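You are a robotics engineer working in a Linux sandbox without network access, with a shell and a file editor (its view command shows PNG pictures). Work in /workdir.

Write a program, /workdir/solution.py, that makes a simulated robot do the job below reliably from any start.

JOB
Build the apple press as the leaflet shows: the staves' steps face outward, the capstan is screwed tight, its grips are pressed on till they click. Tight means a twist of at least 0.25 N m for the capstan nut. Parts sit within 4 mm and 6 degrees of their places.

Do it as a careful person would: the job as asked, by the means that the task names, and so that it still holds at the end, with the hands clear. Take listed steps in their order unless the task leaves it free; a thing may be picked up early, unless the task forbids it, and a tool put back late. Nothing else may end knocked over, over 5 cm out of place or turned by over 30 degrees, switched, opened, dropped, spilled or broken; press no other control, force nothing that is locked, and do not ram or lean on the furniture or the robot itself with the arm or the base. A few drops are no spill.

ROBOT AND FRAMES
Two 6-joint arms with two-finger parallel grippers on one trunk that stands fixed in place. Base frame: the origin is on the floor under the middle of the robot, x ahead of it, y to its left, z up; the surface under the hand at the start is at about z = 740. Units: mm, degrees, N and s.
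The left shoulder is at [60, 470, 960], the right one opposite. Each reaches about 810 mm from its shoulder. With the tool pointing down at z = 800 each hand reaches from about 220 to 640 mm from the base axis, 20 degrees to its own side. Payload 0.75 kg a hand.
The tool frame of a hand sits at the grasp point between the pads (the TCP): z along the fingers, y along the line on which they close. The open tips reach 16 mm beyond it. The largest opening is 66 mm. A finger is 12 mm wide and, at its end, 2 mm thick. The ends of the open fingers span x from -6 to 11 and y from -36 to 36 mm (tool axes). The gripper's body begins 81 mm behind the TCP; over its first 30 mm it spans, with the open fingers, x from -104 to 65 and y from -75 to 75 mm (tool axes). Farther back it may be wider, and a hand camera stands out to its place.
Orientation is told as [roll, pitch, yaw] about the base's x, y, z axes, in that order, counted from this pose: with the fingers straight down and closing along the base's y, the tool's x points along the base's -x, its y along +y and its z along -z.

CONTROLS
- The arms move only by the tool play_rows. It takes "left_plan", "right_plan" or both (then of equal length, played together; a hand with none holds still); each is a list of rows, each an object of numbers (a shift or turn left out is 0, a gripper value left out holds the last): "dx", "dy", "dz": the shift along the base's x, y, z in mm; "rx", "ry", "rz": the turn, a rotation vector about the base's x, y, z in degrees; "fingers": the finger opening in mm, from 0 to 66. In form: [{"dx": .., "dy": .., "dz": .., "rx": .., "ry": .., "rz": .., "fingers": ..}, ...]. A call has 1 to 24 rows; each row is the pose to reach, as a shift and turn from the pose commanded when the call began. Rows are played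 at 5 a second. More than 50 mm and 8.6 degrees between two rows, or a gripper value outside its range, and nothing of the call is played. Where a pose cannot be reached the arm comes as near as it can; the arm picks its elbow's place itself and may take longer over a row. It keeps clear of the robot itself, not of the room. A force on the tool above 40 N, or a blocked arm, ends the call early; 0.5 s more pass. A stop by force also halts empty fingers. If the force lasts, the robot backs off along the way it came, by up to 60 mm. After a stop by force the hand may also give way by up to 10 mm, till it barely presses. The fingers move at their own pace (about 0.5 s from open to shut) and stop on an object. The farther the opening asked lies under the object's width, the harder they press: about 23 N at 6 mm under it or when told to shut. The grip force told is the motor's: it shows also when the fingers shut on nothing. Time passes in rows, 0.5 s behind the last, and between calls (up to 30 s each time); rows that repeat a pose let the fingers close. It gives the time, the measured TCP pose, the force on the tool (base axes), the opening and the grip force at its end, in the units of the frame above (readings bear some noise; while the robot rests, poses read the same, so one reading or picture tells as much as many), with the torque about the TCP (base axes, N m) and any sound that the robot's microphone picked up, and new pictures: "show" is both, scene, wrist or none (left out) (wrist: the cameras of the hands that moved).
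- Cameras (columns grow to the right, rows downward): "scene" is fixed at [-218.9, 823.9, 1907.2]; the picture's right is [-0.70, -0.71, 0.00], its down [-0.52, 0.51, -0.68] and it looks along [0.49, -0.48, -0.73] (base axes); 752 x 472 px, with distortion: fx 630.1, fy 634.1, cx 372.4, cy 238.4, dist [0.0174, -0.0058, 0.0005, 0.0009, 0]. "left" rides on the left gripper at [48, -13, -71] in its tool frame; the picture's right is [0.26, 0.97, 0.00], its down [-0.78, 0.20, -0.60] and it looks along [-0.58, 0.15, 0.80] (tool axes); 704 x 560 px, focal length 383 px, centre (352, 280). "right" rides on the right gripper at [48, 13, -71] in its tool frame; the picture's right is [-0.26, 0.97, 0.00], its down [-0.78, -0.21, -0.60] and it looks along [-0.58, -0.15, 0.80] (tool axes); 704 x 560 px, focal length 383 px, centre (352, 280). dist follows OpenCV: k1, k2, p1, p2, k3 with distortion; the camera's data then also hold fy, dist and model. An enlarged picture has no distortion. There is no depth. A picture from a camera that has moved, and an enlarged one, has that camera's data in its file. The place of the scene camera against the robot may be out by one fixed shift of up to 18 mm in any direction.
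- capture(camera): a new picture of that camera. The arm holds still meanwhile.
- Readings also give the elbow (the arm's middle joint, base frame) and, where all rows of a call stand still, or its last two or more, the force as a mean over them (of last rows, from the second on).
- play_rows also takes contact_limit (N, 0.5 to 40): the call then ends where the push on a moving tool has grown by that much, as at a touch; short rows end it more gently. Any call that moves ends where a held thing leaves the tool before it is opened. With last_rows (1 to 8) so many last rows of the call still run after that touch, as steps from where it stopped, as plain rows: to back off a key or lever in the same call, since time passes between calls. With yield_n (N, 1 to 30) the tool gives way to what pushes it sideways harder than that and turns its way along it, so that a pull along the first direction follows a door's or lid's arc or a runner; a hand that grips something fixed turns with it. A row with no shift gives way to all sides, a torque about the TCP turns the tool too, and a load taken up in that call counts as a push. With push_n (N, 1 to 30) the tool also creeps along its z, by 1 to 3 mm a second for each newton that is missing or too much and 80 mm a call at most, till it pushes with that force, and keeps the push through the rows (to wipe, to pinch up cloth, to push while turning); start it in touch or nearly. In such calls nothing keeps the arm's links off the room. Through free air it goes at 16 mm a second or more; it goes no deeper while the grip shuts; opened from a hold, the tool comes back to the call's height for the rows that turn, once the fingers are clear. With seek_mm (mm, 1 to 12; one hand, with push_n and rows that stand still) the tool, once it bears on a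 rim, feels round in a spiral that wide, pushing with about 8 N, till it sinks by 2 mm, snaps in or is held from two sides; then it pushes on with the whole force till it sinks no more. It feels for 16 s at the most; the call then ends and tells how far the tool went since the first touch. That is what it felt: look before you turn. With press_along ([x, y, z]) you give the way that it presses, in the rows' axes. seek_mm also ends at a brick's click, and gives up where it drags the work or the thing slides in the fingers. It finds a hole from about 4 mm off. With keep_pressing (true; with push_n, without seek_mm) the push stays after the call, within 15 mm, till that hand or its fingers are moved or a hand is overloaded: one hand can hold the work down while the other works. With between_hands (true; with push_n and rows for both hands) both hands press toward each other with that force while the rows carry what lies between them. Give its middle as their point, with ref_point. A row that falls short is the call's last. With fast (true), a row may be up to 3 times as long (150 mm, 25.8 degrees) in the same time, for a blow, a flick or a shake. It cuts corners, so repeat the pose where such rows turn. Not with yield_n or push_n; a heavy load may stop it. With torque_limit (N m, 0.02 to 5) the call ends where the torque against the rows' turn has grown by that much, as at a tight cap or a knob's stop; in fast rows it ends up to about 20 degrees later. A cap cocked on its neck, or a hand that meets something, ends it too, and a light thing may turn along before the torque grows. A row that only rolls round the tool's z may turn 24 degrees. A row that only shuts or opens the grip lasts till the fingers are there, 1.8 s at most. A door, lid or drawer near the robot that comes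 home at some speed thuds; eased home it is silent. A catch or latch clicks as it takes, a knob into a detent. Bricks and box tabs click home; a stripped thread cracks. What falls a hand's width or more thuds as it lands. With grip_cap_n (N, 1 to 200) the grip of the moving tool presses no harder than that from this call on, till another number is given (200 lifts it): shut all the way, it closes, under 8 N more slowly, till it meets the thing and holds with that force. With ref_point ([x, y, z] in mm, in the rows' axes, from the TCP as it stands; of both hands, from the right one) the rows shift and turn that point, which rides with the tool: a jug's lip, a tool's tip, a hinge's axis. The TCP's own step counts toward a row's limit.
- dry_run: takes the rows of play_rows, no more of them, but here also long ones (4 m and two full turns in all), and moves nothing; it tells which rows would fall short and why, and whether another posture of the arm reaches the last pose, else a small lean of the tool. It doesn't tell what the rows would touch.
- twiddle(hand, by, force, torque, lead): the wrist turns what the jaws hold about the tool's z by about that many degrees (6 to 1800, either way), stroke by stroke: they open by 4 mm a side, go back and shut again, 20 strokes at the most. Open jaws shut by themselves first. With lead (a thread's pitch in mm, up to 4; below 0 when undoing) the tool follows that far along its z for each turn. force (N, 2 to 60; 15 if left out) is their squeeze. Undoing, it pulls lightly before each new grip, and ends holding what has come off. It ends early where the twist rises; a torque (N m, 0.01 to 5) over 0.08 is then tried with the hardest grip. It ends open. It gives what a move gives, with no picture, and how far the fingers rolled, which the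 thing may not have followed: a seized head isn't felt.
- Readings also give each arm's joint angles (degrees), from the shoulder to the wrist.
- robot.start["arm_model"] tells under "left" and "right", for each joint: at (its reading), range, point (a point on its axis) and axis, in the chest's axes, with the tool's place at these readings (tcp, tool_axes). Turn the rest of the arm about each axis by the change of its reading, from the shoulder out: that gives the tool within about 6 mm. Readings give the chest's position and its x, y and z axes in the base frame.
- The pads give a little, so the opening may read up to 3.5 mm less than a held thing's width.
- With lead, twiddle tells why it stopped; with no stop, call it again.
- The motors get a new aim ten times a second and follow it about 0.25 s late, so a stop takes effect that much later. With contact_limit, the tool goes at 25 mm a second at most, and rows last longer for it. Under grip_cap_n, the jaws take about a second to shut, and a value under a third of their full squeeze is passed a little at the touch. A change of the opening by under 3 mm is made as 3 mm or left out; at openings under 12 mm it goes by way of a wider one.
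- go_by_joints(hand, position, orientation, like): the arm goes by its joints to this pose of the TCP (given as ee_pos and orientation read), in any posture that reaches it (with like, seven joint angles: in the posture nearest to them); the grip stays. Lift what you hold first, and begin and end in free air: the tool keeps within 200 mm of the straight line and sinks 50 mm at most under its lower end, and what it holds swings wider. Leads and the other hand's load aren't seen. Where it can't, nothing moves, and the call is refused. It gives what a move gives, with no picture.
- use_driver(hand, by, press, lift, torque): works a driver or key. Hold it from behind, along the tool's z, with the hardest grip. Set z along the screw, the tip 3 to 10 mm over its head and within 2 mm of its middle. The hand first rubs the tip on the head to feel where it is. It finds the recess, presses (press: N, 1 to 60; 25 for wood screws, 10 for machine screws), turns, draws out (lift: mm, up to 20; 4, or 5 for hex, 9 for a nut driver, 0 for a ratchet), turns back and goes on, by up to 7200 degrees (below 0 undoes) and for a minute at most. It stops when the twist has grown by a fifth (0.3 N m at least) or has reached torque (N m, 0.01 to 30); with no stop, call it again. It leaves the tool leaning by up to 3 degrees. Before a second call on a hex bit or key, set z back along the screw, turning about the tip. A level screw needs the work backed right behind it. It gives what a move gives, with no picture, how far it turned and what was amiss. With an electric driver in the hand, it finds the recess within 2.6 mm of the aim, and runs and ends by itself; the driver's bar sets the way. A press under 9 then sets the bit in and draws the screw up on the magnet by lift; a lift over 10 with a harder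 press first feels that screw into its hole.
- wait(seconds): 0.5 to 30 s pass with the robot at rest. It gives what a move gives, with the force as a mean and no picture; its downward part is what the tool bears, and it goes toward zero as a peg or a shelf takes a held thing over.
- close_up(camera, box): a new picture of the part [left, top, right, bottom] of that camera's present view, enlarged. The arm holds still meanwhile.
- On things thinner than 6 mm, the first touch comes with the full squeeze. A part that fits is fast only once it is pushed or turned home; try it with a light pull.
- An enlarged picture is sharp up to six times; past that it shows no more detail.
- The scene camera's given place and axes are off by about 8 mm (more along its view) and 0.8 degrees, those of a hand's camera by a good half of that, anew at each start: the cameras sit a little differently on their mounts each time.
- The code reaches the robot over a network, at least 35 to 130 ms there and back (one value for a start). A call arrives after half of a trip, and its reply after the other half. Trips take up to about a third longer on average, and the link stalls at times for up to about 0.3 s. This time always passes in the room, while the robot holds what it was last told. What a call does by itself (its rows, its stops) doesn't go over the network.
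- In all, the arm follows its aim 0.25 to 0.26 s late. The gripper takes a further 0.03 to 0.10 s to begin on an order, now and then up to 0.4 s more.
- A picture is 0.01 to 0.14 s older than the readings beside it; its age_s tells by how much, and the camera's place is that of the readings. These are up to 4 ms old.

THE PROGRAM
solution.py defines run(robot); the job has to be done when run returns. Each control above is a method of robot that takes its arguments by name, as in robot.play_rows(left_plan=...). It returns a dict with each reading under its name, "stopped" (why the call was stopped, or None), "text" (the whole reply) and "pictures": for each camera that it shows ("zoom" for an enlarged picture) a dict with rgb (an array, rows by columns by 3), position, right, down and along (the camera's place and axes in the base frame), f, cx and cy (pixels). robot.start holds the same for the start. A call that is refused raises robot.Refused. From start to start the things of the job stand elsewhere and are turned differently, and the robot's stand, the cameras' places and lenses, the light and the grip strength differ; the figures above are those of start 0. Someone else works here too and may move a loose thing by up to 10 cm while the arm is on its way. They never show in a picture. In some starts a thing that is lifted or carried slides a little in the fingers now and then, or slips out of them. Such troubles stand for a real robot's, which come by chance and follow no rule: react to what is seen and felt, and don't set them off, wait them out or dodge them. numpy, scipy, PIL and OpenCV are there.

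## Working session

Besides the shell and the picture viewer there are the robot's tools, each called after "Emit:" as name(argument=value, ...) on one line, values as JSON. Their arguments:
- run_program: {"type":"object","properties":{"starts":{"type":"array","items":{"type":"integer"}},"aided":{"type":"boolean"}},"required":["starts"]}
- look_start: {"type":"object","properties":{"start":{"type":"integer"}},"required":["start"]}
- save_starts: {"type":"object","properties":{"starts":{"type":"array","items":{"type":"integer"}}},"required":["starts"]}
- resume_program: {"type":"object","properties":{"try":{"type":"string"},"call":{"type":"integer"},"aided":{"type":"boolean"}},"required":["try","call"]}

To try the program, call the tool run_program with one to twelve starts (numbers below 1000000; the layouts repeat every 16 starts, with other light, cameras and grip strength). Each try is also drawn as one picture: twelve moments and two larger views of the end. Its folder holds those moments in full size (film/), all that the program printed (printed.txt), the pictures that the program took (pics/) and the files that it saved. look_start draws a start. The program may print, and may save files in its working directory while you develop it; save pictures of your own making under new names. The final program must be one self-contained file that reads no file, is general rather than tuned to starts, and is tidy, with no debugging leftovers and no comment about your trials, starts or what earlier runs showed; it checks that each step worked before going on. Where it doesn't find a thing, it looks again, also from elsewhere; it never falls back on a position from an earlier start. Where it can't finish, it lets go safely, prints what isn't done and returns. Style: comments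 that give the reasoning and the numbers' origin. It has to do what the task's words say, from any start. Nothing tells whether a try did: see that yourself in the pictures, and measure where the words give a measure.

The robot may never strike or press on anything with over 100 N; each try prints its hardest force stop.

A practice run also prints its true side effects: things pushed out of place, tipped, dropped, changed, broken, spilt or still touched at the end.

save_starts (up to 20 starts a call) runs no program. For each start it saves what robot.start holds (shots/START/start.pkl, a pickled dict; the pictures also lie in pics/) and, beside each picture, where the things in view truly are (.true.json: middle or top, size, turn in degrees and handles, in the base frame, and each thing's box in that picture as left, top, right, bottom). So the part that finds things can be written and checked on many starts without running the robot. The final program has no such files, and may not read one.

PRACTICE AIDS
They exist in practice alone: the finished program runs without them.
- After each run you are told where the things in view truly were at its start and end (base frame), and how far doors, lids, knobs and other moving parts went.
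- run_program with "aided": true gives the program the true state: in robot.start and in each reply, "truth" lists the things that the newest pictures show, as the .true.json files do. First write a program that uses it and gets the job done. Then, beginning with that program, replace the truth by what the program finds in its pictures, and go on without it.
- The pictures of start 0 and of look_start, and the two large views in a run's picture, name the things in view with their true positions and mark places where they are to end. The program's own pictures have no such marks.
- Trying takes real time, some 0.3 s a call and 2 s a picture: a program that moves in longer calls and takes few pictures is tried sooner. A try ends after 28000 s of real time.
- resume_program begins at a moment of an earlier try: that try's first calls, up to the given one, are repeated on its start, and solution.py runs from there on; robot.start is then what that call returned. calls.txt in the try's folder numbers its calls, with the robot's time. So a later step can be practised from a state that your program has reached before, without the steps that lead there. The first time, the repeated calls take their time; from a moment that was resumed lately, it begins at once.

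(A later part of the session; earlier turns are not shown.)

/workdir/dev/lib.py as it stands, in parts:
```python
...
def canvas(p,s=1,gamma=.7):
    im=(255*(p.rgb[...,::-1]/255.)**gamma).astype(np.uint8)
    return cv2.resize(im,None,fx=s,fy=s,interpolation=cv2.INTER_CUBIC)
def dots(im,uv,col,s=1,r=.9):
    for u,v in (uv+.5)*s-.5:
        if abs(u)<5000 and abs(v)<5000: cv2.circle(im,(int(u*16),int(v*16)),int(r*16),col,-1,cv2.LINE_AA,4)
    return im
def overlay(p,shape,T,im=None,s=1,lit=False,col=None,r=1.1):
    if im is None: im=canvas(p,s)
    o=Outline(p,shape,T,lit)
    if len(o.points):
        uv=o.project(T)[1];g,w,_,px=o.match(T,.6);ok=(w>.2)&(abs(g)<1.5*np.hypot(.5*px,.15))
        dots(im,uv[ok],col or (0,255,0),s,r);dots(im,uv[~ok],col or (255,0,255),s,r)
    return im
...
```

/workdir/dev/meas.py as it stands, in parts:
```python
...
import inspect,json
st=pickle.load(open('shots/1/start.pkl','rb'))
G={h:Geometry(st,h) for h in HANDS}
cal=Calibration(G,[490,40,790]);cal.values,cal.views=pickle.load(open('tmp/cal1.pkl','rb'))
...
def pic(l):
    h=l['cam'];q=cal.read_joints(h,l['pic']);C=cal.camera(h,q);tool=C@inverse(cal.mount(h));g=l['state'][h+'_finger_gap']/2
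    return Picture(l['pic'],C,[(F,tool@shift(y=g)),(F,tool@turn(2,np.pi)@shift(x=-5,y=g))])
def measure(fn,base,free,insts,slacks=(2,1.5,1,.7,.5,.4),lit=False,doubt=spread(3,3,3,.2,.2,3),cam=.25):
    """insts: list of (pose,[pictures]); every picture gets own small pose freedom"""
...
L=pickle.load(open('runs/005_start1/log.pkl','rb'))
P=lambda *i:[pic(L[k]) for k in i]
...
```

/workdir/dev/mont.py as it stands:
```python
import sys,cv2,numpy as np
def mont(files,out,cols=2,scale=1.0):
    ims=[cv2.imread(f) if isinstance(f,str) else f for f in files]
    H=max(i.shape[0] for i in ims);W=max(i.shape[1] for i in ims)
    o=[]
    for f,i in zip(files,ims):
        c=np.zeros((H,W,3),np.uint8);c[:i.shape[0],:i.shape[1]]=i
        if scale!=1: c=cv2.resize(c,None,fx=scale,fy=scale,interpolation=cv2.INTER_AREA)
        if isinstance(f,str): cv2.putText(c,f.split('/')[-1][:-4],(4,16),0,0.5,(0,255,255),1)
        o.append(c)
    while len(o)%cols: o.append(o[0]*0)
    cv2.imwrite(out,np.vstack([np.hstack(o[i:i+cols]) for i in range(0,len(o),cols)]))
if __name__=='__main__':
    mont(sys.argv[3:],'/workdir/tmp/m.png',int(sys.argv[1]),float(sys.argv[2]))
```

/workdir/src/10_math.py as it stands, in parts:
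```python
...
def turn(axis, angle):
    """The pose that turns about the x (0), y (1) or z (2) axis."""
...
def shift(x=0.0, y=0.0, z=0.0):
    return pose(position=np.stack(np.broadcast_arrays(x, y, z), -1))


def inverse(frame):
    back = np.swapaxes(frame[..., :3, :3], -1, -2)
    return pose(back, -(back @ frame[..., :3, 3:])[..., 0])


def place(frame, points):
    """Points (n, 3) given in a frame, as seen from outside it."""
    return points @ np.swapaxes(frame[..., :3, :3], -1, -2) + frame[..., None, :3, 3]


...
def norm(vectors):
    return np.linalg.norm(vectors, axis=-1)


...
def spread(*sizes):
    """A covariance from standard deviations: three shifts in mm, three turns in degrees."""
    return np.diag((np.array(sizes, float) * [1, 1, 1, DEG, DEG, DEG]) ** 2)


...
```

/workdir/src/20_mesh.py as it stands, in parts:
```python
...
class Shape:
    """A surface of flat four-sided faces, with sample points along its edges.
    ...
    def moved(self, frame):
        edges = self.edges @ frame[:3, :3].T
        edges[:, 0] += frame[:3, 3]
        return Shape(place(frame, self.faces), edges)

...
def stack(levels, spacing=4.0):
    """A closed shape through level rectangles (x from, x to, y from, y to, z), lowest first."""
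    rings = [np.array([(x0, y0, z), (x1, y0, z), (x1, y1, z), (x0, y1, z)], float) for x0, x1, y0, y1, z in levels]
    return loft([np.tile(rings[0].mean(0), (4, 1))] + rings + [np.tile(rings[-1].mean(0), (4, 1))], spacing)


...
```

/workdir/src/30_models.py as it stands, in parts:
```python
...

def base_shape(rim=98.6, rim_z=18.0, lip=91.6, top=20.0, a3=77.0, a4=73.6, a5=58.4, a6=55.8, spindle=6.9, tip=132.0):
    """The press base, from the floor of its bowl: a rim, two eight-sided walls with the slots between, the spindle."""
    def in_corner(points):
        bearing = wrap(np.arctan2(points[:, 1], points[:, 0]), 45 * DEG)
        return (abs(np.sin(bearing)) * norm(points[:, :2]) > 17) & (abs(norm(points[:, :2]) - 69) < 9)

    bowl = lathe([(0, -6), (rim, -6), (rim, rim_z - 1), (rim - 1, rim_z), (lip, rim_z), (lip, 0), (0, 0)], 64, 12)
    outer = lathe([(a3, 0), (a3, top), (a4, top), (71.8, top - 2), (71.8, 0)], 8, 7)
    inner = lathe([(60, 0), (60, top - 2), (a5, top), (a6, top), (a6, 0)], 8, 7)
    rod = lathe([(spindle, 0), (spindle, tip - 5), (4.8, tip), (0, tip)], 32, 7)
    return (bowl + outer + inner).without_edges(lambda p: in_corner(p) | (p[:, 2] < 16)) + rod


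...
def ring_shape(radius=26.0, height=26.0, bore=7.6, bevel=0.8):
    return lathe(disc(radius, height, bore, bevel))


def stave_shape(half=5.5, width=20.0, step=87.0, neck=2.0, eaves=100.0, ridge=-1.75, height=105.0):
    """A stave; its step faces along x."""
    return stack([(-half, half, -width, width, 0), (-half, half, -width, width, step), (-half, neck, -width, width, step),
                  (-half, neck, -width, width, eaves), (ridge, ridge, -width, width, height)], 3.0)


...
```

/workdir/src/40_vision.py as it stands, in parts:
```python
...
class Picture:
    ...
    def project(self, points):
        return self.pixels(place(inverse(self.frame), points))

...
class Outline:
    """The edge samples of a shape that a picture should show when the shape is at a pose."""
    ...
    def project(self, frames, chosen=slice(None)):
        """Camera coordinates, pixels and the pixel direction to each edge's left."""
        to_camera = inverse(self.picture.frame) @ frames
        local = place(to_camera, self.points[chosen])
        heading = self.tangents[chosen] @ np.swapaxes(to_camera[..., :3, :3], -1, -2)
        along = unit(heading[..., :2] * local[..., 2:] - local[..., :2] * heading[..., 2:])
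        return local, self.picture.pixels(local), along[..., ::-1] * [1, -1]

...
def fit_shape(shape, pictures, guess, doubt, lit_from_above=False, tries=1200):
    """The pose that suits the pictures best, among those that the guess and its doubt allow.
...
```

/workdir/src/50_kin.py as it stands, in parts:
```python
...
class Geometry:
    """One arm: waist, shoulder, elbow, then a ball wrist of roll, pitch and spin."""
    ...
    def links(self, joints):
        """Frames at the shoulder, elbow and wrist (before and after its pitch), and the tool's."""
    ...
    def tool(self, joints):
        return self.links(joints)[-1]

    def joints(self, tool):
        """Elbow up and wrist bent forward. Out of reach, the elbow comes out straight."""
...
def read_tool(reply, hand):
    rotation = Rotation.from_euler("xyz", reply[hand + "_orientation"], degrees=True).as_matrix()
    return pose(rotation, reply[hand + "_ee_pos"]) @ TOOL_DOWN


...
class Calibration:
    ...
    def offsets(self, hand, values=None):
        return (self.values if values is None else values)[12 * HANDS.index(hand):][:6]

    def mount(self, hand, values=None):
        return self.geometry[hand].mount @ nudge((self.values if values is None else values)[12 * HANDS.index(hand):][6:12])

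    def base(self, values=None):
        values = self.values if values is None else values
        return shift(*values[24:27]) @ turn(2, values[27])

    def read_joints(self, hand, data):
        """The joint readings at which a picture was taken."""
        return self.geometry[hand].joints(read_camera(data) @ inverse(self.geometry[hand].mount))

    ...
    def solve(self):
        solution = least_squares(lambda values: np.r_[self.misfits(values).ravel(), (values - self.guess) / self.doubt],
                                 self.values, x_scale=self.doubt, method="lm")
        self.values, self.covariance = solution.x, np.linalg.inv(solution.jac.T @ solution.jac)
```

View /workdir/tmp/m.png

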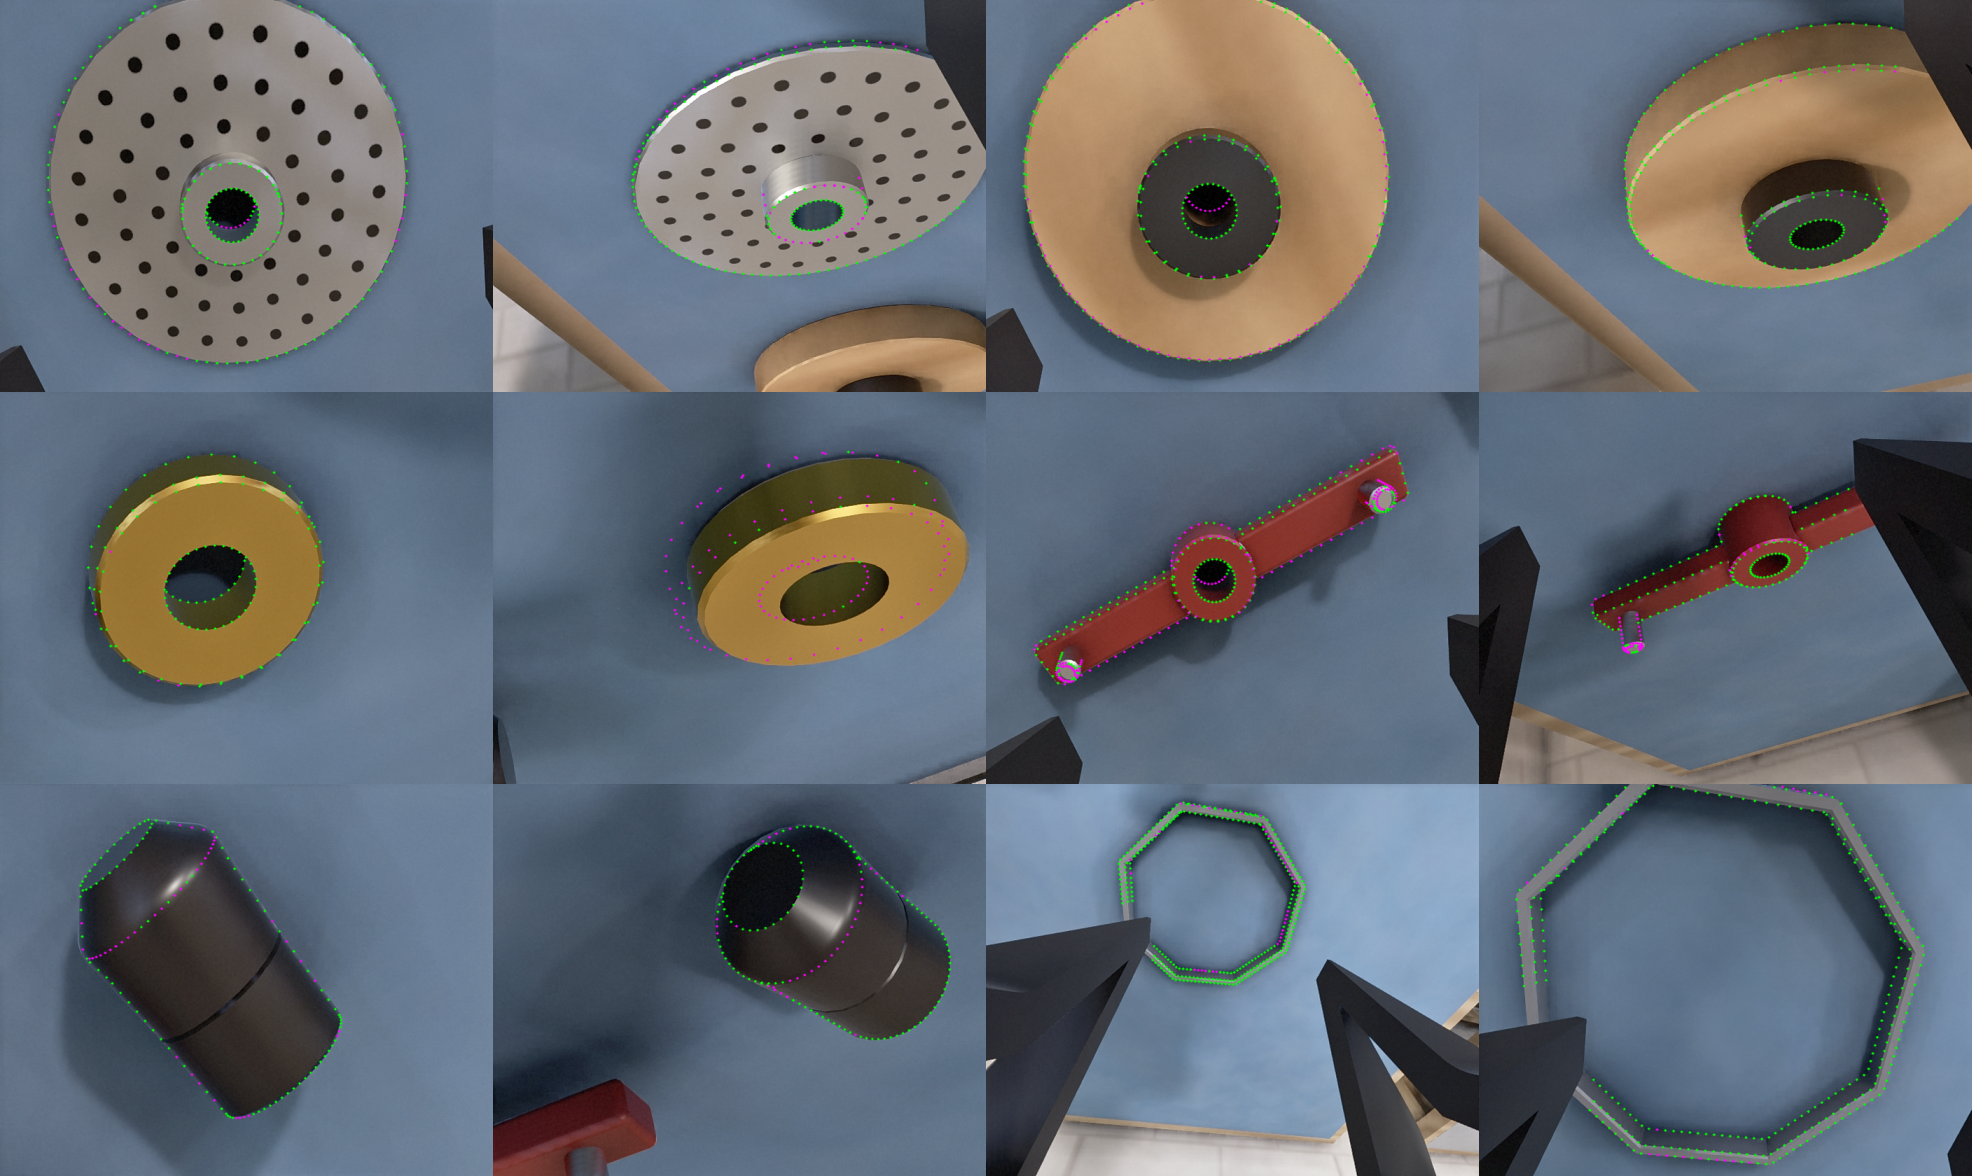

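```bash
cd /workdir; cat > dev/meas3.py <<'EOF'
from meas import *
for i in (3,7,11,13,15,19,23,25,31): print(i,L[i]['state'][L[i]['cam']+'_joint angles'],cal.read_joints(L[i]['cam'],L[i]['pic'])/DEG,L[i]['state'][L[i]['cam']+'_contact_force'])
W=cal.base();W[2,3]=0;W=W@shift(-485,-50,0.4)
at0=at
def at(*a): return W@at0(*a)
db=spread(1,1,.3,1,1,1)
ims=[]
S=stave_shape()
Ts=[at(x,y,746,180) for x in(296,342,388,434) for y in(340,260)]
def PP(T,*i):
    ps=P(*i)
    for p in ps: p.occluders+=[(S,U) for U in Ts if U is not T]
    return ps
measure(stave_shape,{},'half width step neck eaves ridge height'.split(),[(T,PP(T,25,26,27)) for T in Ts[0:6:2]],doubt=db)
for k in(25,26,27):
    im=None
    for T in Ts: p=PP(T,k)[0];im=overlay(p,S,T,im)
    ims.append(im)
# rack lookups
p=P(25)[0];im=canvas(p)
for x in np.arange(270,470,10):
  for y in (370,380,390):
    dots(im,p.project(place(W,np.array([[x,y,746.]]))),(0,255,255) if x%50==0 else (255,255,0),r=1.5)
ims.append(im)
p=P(32)[0];ims.append(overlay(p,base_shape(),cal.base()))
p=P(31)[0];ims.append(overlay(p,base_shape(),cal.base()))
mont(ims,'tmp/m.png',3,.93)
EOF
python3 dev/meas3.py
```

```text
3 [55.2, 43.4, 0.0, 72.9, -11.2, 80.2, 149.2] [ 55.39  43.66  72.7  -11.35  80.42 149.5 ] [-8.3, -11.9, 0.9]
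7 [44.4, 25.1, 0.0, 106.8, -15.6, 63.2, 143.7] [ 44.66  25.24 106.78 -15.8   63.4  144.16] [-7.3, -6.7, 1.3]
11 [53.1, 31.6, 0.0, 99.4, -31.7, 39.7, 75.8] [ 53.37  31.51  99.81 -32.6   39.35  76.5 ] [6.8, 11.1, -4.9]
13 [39.4, 63.4, 0.0, 14.6, -5.2, 94.3, 39.1] [39.47 63.04 14.34 -5.27 93.77 39.23] [-7.6, -6.3, 0.2]
15 [44.0, 54.5, 0.0, 55.9, -20.5, 55.4, 53.3] [ 44.14  54.53  56.16 -21.    54.85  53.62] [15.0, 14.4, -5.1]
19 [8.1, 21.5, 0.0, 116.3, -10.0, 19.9, 17.0] [  8.22  21.34 116.85 -10.59  19.1   17.52] [10.7, 0.7, -5.8]
23 [28.4, 22.1, 0.0, 116.2, -29.9, 24.1, 54.3] [ 28.61  21.99 116.67 -31.03  23.8   55.27] [9.8, 5.3, -5.5]
25 [-12.8, 3.8, 0.0, 131.9, 30.2, 53.7, -123.5] [ 13.07   3.66 132.14 -30.64  53.85 123.68] [1.8, 0.1, 4.9]
31 [24.2, 31.4, 0.0, 82.1, 26.5, 58.6, -78.7] [-24.18  31.29  82.31 -27.1   58.37  78.82] [3.8, -2.3, 3.6]
stave_shape half=5.59(0.03) width=19.18(0.50) step=88.73(0.85) neck=1.51(0.07) eaves=101.96(0.34) ridge=-1.33(2.90) height=105.35(3.42) [([292.5, 342.1, 746.6], -179.1), ([338.8, 344.1, 746.3], -179.4), ([384.9, 344.5, 746.5], 179.9)]
```

View /workdir/tmp/m.png

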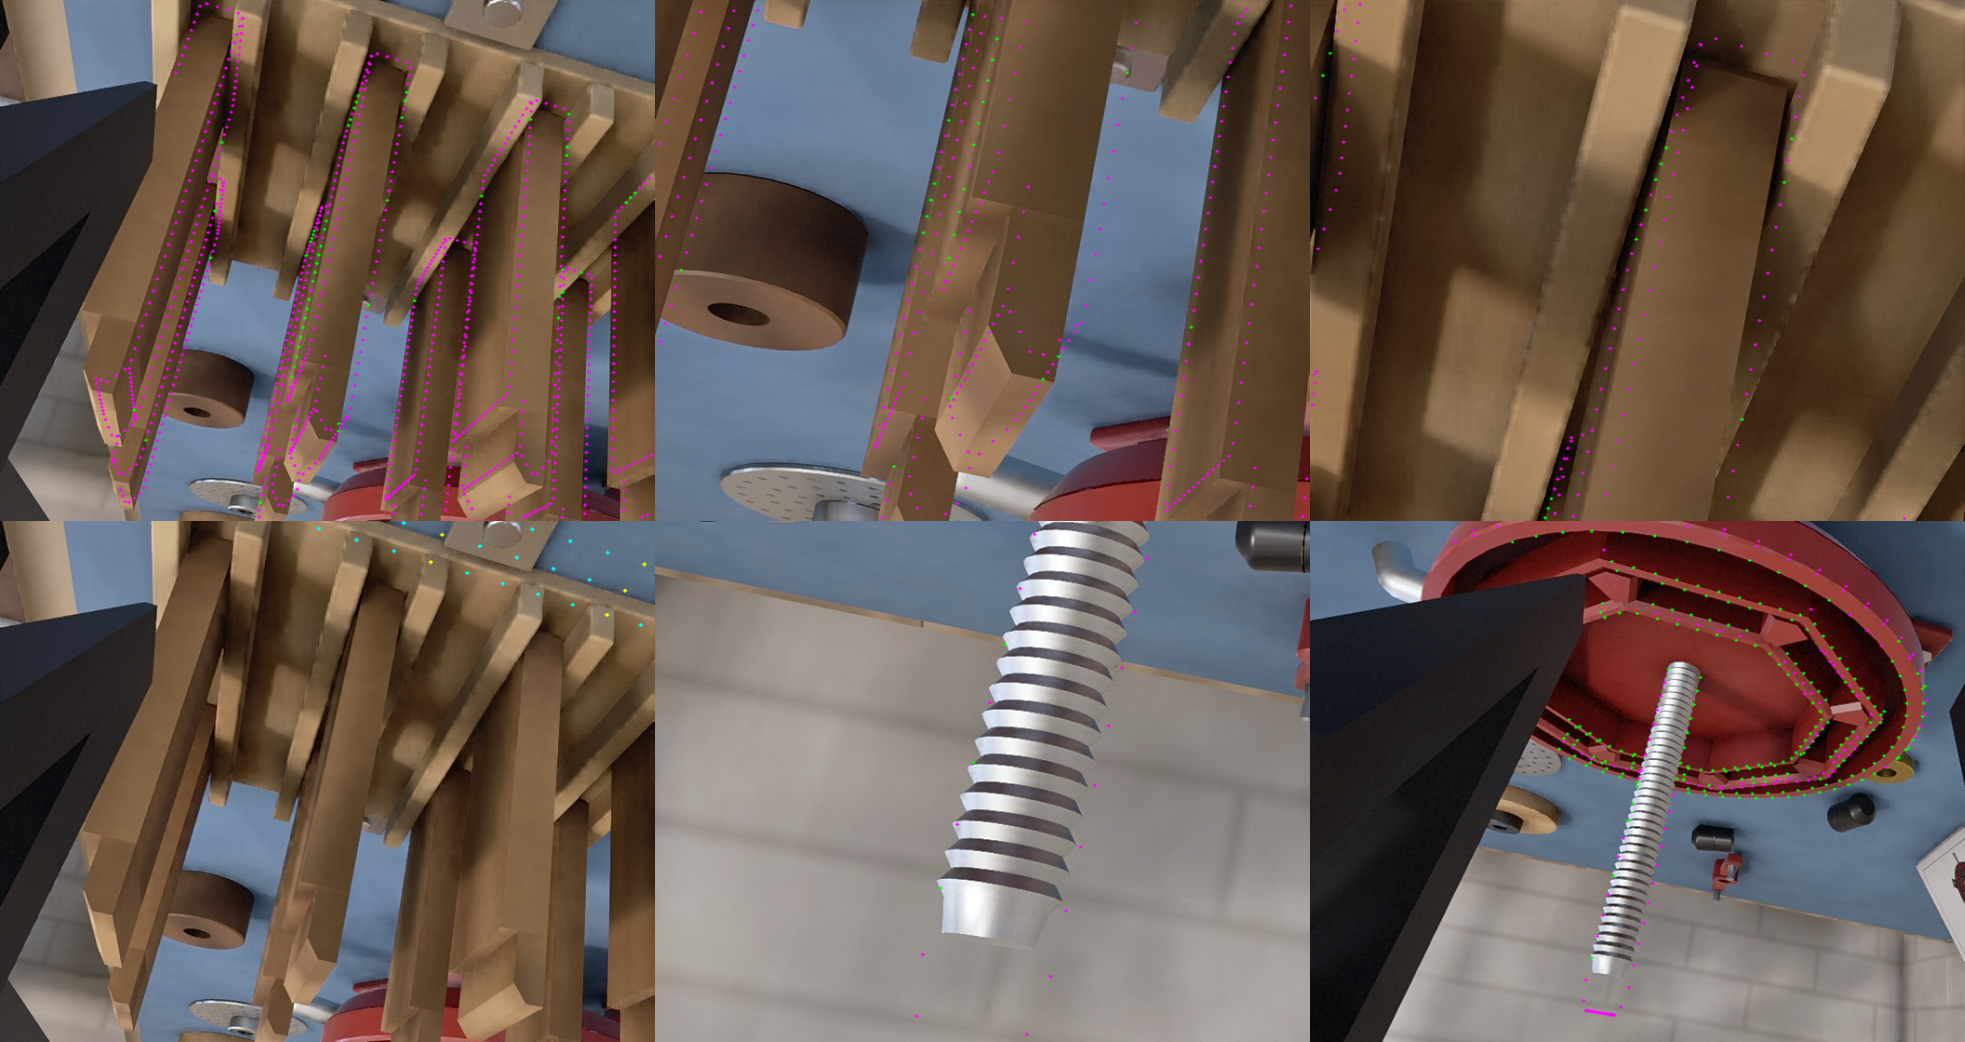

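```bash
cd /workdir; python3 - <<'EOF'
s=open('src/30_models.py').read()
s=s.replace("step=87.0, neck=2.0, eaves=100.0, ridge=-1.75","step=88.5, neck=1.5, eaves=102.0, ridge=-2.0").replace("spindle=6.9, tip=132.0","spindle=6.9, tip=122.0").replace("(spindle, tip - 5), (4.8, tip)","(spindle, tip - 4), (5.3, tip)")
s+='''

def finger_shape():
    """The finger on the tool's +y side with the jaws shut, in tool axes."""
    return stack([(-19, 19, 7, 24, -81), (-20, 20, 6, 24, -66), (-24, 27, 5, 25, -59), (-24, 29, 4.5, 25, -50),
                  (-20, 19, 4, 21, -36), (-5.5, 8, 0, 2.5, 16)])


def palm_shape(hand):
    """The rest of a hand: the jaws' rail, the motor and wrist, the camera, and the box on its back."""
    lens = box(-9, 9, -9, 9, -19, -1).moved(camera_mount(hand))
    back = box(-22, 22, -22, 22, -12, 12).moved(shift(-79, 0, -116) @ turn(1, 25 * DEG))
    return (box(-20, 20, -75, 75, -112, -81) + box(-24, 24, -20, 20, -200, -112) + lens + back
            + box(-60, -24, -20, 20, -140, -118) + box(20, 52, -18, 18, -100, -84))


def camera_mount(hand):
    """The camera's stated place: 50 mm off the tool's axis, 14.8 degrees round it, tipped in by 36.6."""
    return turn(2, (-14.8 if hand == "left" else 14.8) * DEG) @ shift(50, 0, -71) @ turn(1, -36.6 * DEG) @ turn(2, 90 * DEG)
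'''
open('src/30_models.py','w').write(s)
EOF
cat > dev/meas4.py <<'EOF'
from meas import *
def wire(p,S,T,im,col=(0,255,0),s=1):
    O=Outline(p,S,T);dots(im,O.project(T)[1],col,s,1.1) if len(O.points) else 0;return im
def mirror(S): 
    M=np.array([1,-1,1.]);e=S.edges*M;e=e[:,[0,1,3,2]];return Shape((S.faces*M)[:,::-1],e)
Fi=finger_shape();Fm=mirror(Fi)
L7=pickle.load(open('runs/007_start1/log.pkl','rb'));ims=[]
for i in (1,5,9,13):
    l=L7[i];p=pic(l);p.occluders=[];T=G['right'].tool(G['right'].joints(read_tool(l['state'],'right'))+cal.offsets('right'));g=l['state']['right_finger_gap']/2
    im=canvas(p,gamma=.5);wire(p,Fi,T@shift(y=g),im);wire(p,Fm,T@shift(y=-g),im);wire(p,palm_shape('right'),T,im,(0,255,255));ims.append(im)
log,_=pickle.load(open('runs/008_start1/log.pkl','rb'))
for l in (L[28],log[1]):
    p=pic(l);p.occluders=[];T=p.frame@inverse(cal.mount(l['cam']));g=l['state'][l['cam']+'_finger_gap']/2
    im=canvas(p,gamma=.5);wire(p,Fi,T@shift(y=g),im);wire(p,Fm,T@shift(y=-g),im);ims.append(im)
mont(ims,'tmp/m.png',3,.93)
W=cal.base();W[2,3]=0;W=W@shift(-485,-50,0.4)
for k in (12,13,14,15):
    f=fit_shape(ring_shape(19,9),P(k),W@at(634,-80),spread(4,4,.3,.1,.1,.1));print(k,f.frame[:3,3],f.share)
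print((W@at(634,-80))[:3,3])
EOF
python3 dev/meas4.py; grep -i "collar" runs/005_start1/printed.txt | head -3
```

```text
12 [627.19 -77.92 740.33] 0.6145946737689552
13 [633.64 -75.45 740.42] 0.9559716415502444
14 [637.26 -73.26 740.39] 0.7382226521436729
15 [636.54 -72.97 740.75] 0.8776411309069688
[635.29 -73.39 740.4 ]
```

View /workdir/tmp/m.png

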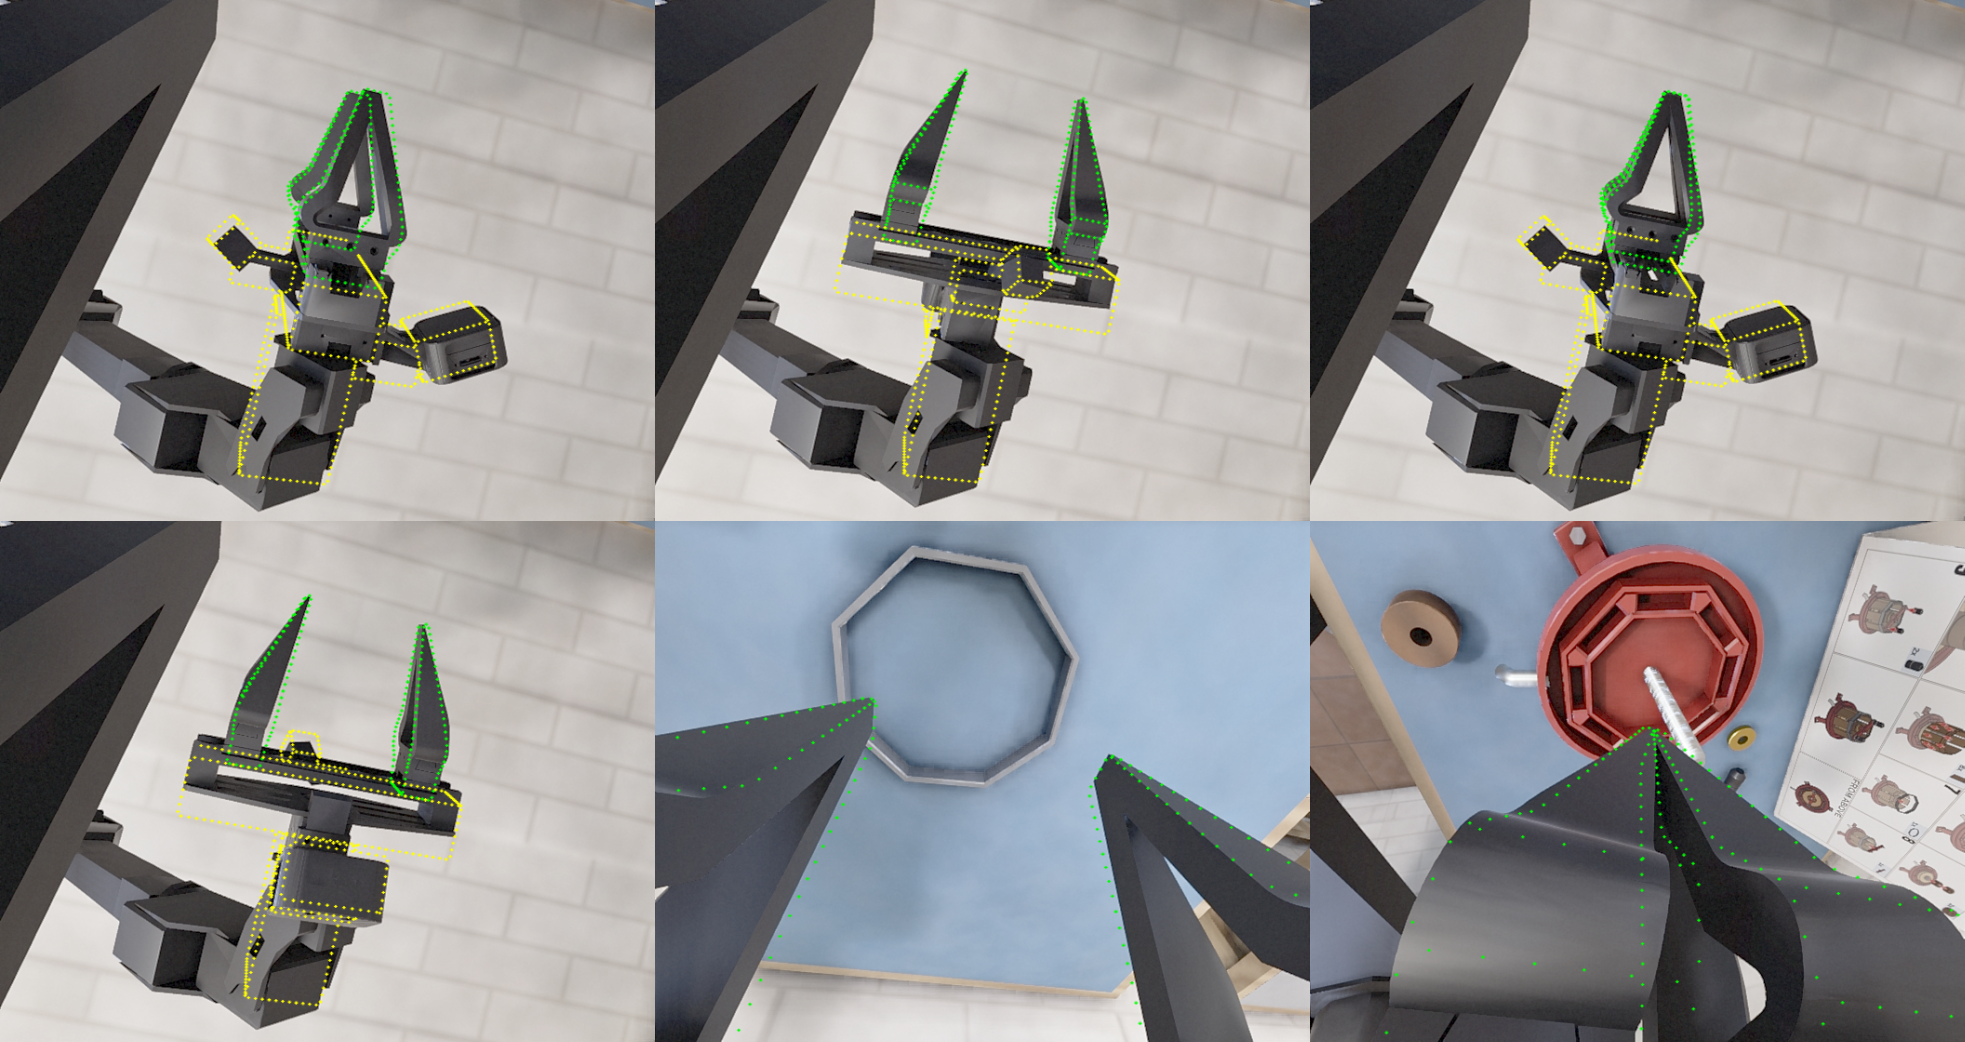

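```bash
cd /workdir; cat > dev/f1.py <<'EOF'
from lib import *
st=pickle.load(open('shots/1/start.pkl','rb'))
G={h:Geometry(st,h) for h in HANDS}
for s in(1,2):
    _,M=pickle.load(open(f'runs/009_start{s}/log.pkl','rb'))
    print('start',s)
    for m in M[-24:][::1]:
        g=G[m['h']];qc=g.joints(m['path'][-1]);q=g.joints(m['T'])
        if M.index(m)%4<2 if False else True: print(len(m['path']),(qc-q)/DEG,m['state']['left_contact_force'])
    if s==1: break
_,M=pickle.load(open('runs/008_start1/log.pkl','rb'))
prev={}
for m in M[:30]:
    g=G[m['h']];Q=g.joints(np.array(m['path']));q=g.joints(m['T'])
    v=np.diff(Q,axis=0);k=np.nonzero(norm(v)>1e-6)[0]
    if len(k): print(len(Q),len(Q)-2-k[-1],(v[k[-1]]/DEG).round(1),(Q[-1]-q)/DEG)
EOF
python3 dev/f1.py
```

```text
start 1
1 [-0.09 -3.18  0.33 -0.3  -0.41 -0.07] [19.8, -10.9, -3.0]
1 [ 0.16 -0.41 -0.94  0.07  0.23  0.39] [-17.6, 9.5, -0.6]
1 [-0.12 -3.65  1.19 -0.23 -1.   -0.39] [18.4, -10.2, -1.6]
1 [ 0.16 -0.43 -0.54  0.39 -0.29  0.26] [-17.8, 9.3, -0.4]
4 [-0.09 -3.14  0.67 -0.28 -0.68 -0.15] [18.5, -10.8, -0.3]
4 [ 0.24 -0.53 -0.57  0.08 -0.03  0.39] [-16.9, 9.1, -0.7]
4 [-0.1  -3.05  0.48 -0.3  -0.7  -0.04] [18.5, -10.9, -2.0]
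4 [-0.05 -1.18  0.86  0.69 -0.96 -0.26] [-17.7, 9.6, -0.6]
3 [-0.09 -3.32  0.72 -0.12 -0.84 -0.07] [19.3, -9.9, -2.5]
3 [ 0.22 -0.48 -0.6   0.32 -0.06  0.12] [-17.4, 9.3, 0.2]
3 [-0.25 -3.03  0.53  0.29 -0.79 -0.59] [19.7, -9.9, -1.7]
3 [ 0.25 -0.36 -0.92  0.11  0.16  0.51] [-18.1, 8.3, -0.3]
6 [-0.06 -2.84  0.04 -0.31 -0.24 -0.04] [18.4, -10.4, -1.2]
6 [ 0.13 -0.54 -0.65  0.24  0.14  0.22] [-16.5, 8.5, -0.2]
6 [-0.07 -2.91 -0.29 -0.19  0.22  0.02] [12.3, -6.6, -3.7]
6 [ 0.11 -0.69 -0.44  0.26 -0.04  0.25] [-15.3, 7.6, 0.4]
8 [-0.11 -3.16  0.55 -0.05 -0.8  -0.04] [19.4, -10.6, -1.9]
8 [ 0.17 -0.35 -1.01  0.23  0.19  0.28] [-16.0, 8.1, 0.3]
8 [-0.1  -3.18  0.4  -0.03 -0.5  -0.02] [19.8, -9.9, -2.2]
8 [ 0.11 -0.21 -1.39  0.33  0.6   0.13] [-18.1, 9.2, 0.0]
11 [-0.03 -2.98  0.27 -0.13 -0.49 -0.25] [18.6, -10.1, -2.2]
11 [ 0.06 -0.38 -0.86  0.27  0.32  0.07] [-17.4, 8.2, -1.4]
11 [-0.12 -2.86 -0.01 -0.28 -0.37  0.07] [19.6, -10.8, -2.0]
11 [ 0.18 -0.39 -0.72  0.07 -0.21  0.16] [-15.1, 7.0, -0.3]
10 0 [-3.1  0.8  3.4  6.3 -5.5 -4.5] [-0.08  0.37 -0.44  0.3  -0.18  0.44]
13 0 [ 2.1  0.  -2.4 -4.6  1.9 11.1] [ 0.2  -0.2  -1.15 -0.35  0.44  0.22]
8 0 [-1.2  0.3  2.4  2.6 -3.8 -9.4] [-0.31  0.1   0.02  0.69 -0.61 -1.13]
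6 0 [ 2.5 -2.4  1.1 -7.4  0.9  1.7] [ 0.17 -2.1   0.43 -0.91  0.1   0.34]
9 0 [-0.5  3.8 -7.3  2.1  6.2  4.1] [-0.12  0.08 -1.76  0.24  0.69  0.17]
8 0 [-1.9 -2.5  5.7  2.3 -4.9 -8.9] [-0.13 -2.19  0.    0.4  -0.29 -0.3 ]
9 0 [ 2.4 -1.9  3.5 -4.3 -3.2 11.2] [ 0.31 -2.03  0.41 -0.82 -0.68  0.72]
8 0 [ 2.3  2.4 -3.6 -2.1  3.8  9.6] [ 0.34  0.14 -1.44 -0.41  0.74  0.45]
3 0 [ 1.9  3.2 -2.8 -2.9  2.7  7.9] [ 0.14 -0.06 -1.27 -0.32  0.69  0.07]
4 0 [-0.3 -2.5  6.5 -4.3 -4.5 -0.4] [-0.31 -2.72  0.61 -0.41 -0.53 -0.28]
12 0 [-2.4  0.5 -3.6  5.2  2.6 -9.5] [-0.3  -0.39 -0.98  0.32  0.27 -0.46]
5 0 [ 1.3 -3.4  6.7 -3.2 -5.5 -3.3] [ 0.17 -2.36  0.48 -0.43 -0.54 -0.09]
5 0 [-0.3  4.7 -6.9  1.4  4.5  5. ] [-0.27 -0.08 -1.38  0.02  0.42  0.39]
6 0 [ 1.5 -2.5  5.1 -3.8 -3.4 -2.7] [-0.06 -2.36  0.07 -0.23 -0.28 -0.68]
3 0 [-4.7 -2.1 -1.4  9.1  1.6 -8.4] [-0.55 -2.19 -1.22  0.83  0.39 -0.83]
9 0 [-1.5  2.4 -3.9  1.6  2.4 -9.1] [-0.26 -0.22 -1.21  0.45  0.38 -0.65]
2 0 [-4.5 -4.1  8.6  6.4 -5.3 -6.3] [-0.36 -2.69  0.48  0.98 -0.3  -0.59]
17 0 [ 1.5  0.7 -1.4 -1.5  1.   9.2] [ 0.24 -0.24 -1.22 -0.27  0.47  0.37]
16 0 [-1.1 -2.   5.   5.4 -4.2 -7.4] [-0.05 -1.96  0.52  1.11 -0.56 -0.73]
20 0 [ 0.2  2.2 -5.  -3.8  3.7 -2.4] [ 0.28  0.06 -1.63 -0.27  0.43 -0.07]
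7 0 [ 0.3 -1.3  1.5 -0.6  0.1  7.2] [ 0.09 -2.83  0.14 -0.1  -0.14  0.15]
13 0 [ 0.7  0.6 -0.6 -0.3  0.2  8.3] [ 0.02 -0.08 -1.25  0.    0.46  0.36]
7 0 [-2.  -4.1  7.4  2.7 -4.9 -8.9] [-0.17 -2.27 -0.13  0.34 -0.08 -0.37]
12 0 [ 0.5 -0.7  2.2 -0.5 -3.4 -6.6] [ 0.04 -2.09  0.05  0.13 -0.24 -0.38]
12 0 [ 2.4 -0.4  0.4 -5.   1.8 12.8] [ 0.36 -2.04  0.05 -0.8   0.51  0.83]
9 0 [ -4.6   0.8  -2.1   8.3   1.2 -13. ] [-0.53  0.15 -1.46  0.75  0.75 -0.53]
5 0 [-0.  -4.6  0.   0.   0.  -0. ] [ 0.02 -2.1  -0.34  0.21 -0.29 -0.17]
12 0 [ 5.3 -0.8  1.3 -2.3  2.9  3.1] [ 0.31 -1.19  0.08 -0.2   0.51 -0.09]
8 0 [ 1.2  3.2  0.2 -5.7 -5.2  0.8] [ 0.16 -0.17 -0.   -0.7  -0.46  0.24]
8 0 [ 0.4 -0.7 -1.3  1.8  1.5  5.3] [ 0.29 -2.68 -1.03 -0.27  0.21  0.59]
```

```bash
cd /workdir; cat > dev/f2.py <<'EOF'
from lib import *
st=pickle.load(open('shots/1/start.pkl','rb'))
G={h:Geometry(st,h) for h in HANDS}
def load(g,q):
    s,e,w,p,t=g.links(q);r=lambda f:norm(f[:2,3]-g.shoulder[:2])*np.sign((f[:2,3]-g.shoulder[:2])@[np.cos(q[0]),np.sin(q[0])])
    c=t@shift(z=-115)
    E,W,C=r(e),r(w),r(c)
    return np.array([.8*.7*E+.35*(E+.35*(W-E))+.4*(E+.85*(W-E))+.75*C,.35*.35*(W-E)+.4*.85*(W-E)+.75*(C-E),.75*85*np.sin(q[1]+q[2])*0+.75*85*-(np.cross(t[:3,2],UP)@p[:3,1])])*9.81e-3
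R=[]
for f in('008_start1','009_start1','009_start2'):
    _,M=pickle.load(open(f'runs/{f}/log.pkl','rb'));last={}
    for m in M:
        g=G[m['h']];Q=g.joints(np.array(m['path']));q=g.joints(m['T'])
        if m['h'] in last and 'wait' not in m:
            d=q-last[m['h']];v=(Q[-1]-Q[-2]) if len(Q)>1 else d
            R.append((f+m['h'],load(g,q),np.sign(d)*(abs(d)>1*DEG),v/DEG,(Q[-1]-q)/DEG))
        last[m['h']]=q
for key in sorted({r[0] for r in R}):
    print(key)
    for j,l in((0,None),(1,0),(2,1),(3,None),(4,2),(5,None)):
        S=[r for r in R if r[0]==key and r[2][j]!=0]
        A=np.array([[0 if l is None else r[1][l],r[2][j],r[2][j]*(0 if l is None else abs(r[1][l])),r[3][j]] for r in S]);b=np.array([r[4][j] for r in S])
        x=np.linalg.solve(A.T@A+np.diag([.01,.01,1,1]),A.T@b);print(' ',j,len(S),x.round(3).tolist(),'rms %.2f'%(A@x-b).std(),'load',A[:,0].min().round(1),A[:,0].max().round(1))
EOF
python3 dev/f2.py
```

```text
008_start1left
  0 25 [0.0, 0.094, 0.0, 0.067] rms 0.10 load 0.0 0.0
  1 26 [-0.18, 0.735, 0.063, 0.047] rms 0.16 load 2.5 8.8
  2 27 [-0.159, 1.485, -0.272, 0.056] rms 0.24 load 3.0 4.0
  3 26 [0.0, 0.061, 0.0, 0.106] rms 0.20 load 0.0 0.0
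  4 27 [-0.111, 0.292, -0.152, 0.045] rms 0.22 load -0.1 0.4
  5 26 [0.0, 0.15, 0.0, 0.038] rms 0.23 load 0.0 0.0
008_start1right
  0 23 [0.0, 0.181, 0.0, 0.004] rms 0.11 load 0.0 0.0
  1 22 [-0.18, 0.735, 0.067, 0.053] rms 0.14 load 2.5 8.6
  2 25 [-0.137, 0.007, 0.097, 0.072] rms 0.27 load 3.0 3.8
  3 25 [0.0, 0.115, 0.0, 0.055] rms 0.25 load 0.0 0.0
  4 26 [0.008, -0.004, 0.083, 0.077] rms 0.23 load -0.1 0.4
  5 25 [0.0, 0.221, 0.0, 0.018] rms 0.25 load 0.0 0.0
009_start1left
  0 24 [0.0, 0.114, 0.0, 0.024] rms 0.06 load 0.0 0.0
  1 22 [-0.203, 0.863, 0.042, 0.138] rms 0.18 load 8.7 8.9
  2 24 [-0.033, 0.42, 0.001, 0.142] rms 0.43 load 3.7 3.7
  3 24 [0.0, 0.216, 0.0, -0.013] rms 0.17 load 0.0 0.0
  4 24 [-1.068, 0.223, 0.0, 0.08] rms 0.34 load 0.2 0.3
  5 24 [0.0, 0.124, 0.0, 0.073] rms 0.17 load 0.0 0.0
009_start2left
  0 24 [0.0, 0.139, 0.0, 0.023] rms 0.06 load 0.0 0.0
  1 24 [-0.187, 0.673, 0.06, 0.117] rms 0.11 load 8.7 8.8
  2 24 [-0.106, 0.322, 0.011, 0.141] rms 0.21 load 3.7 3.7
  3 24 [0.0, 0.063, 0.0, 0.056] rms 0.20 load 0.0 0.0
  4 24 [-0.42, 0.186, -0.001, 0.126] rms 0.18 load 0.2 0.3
  5 24 [0.0, 0.216, 0.0, 0.025] rms 0.21 load 0.0 0.0
```

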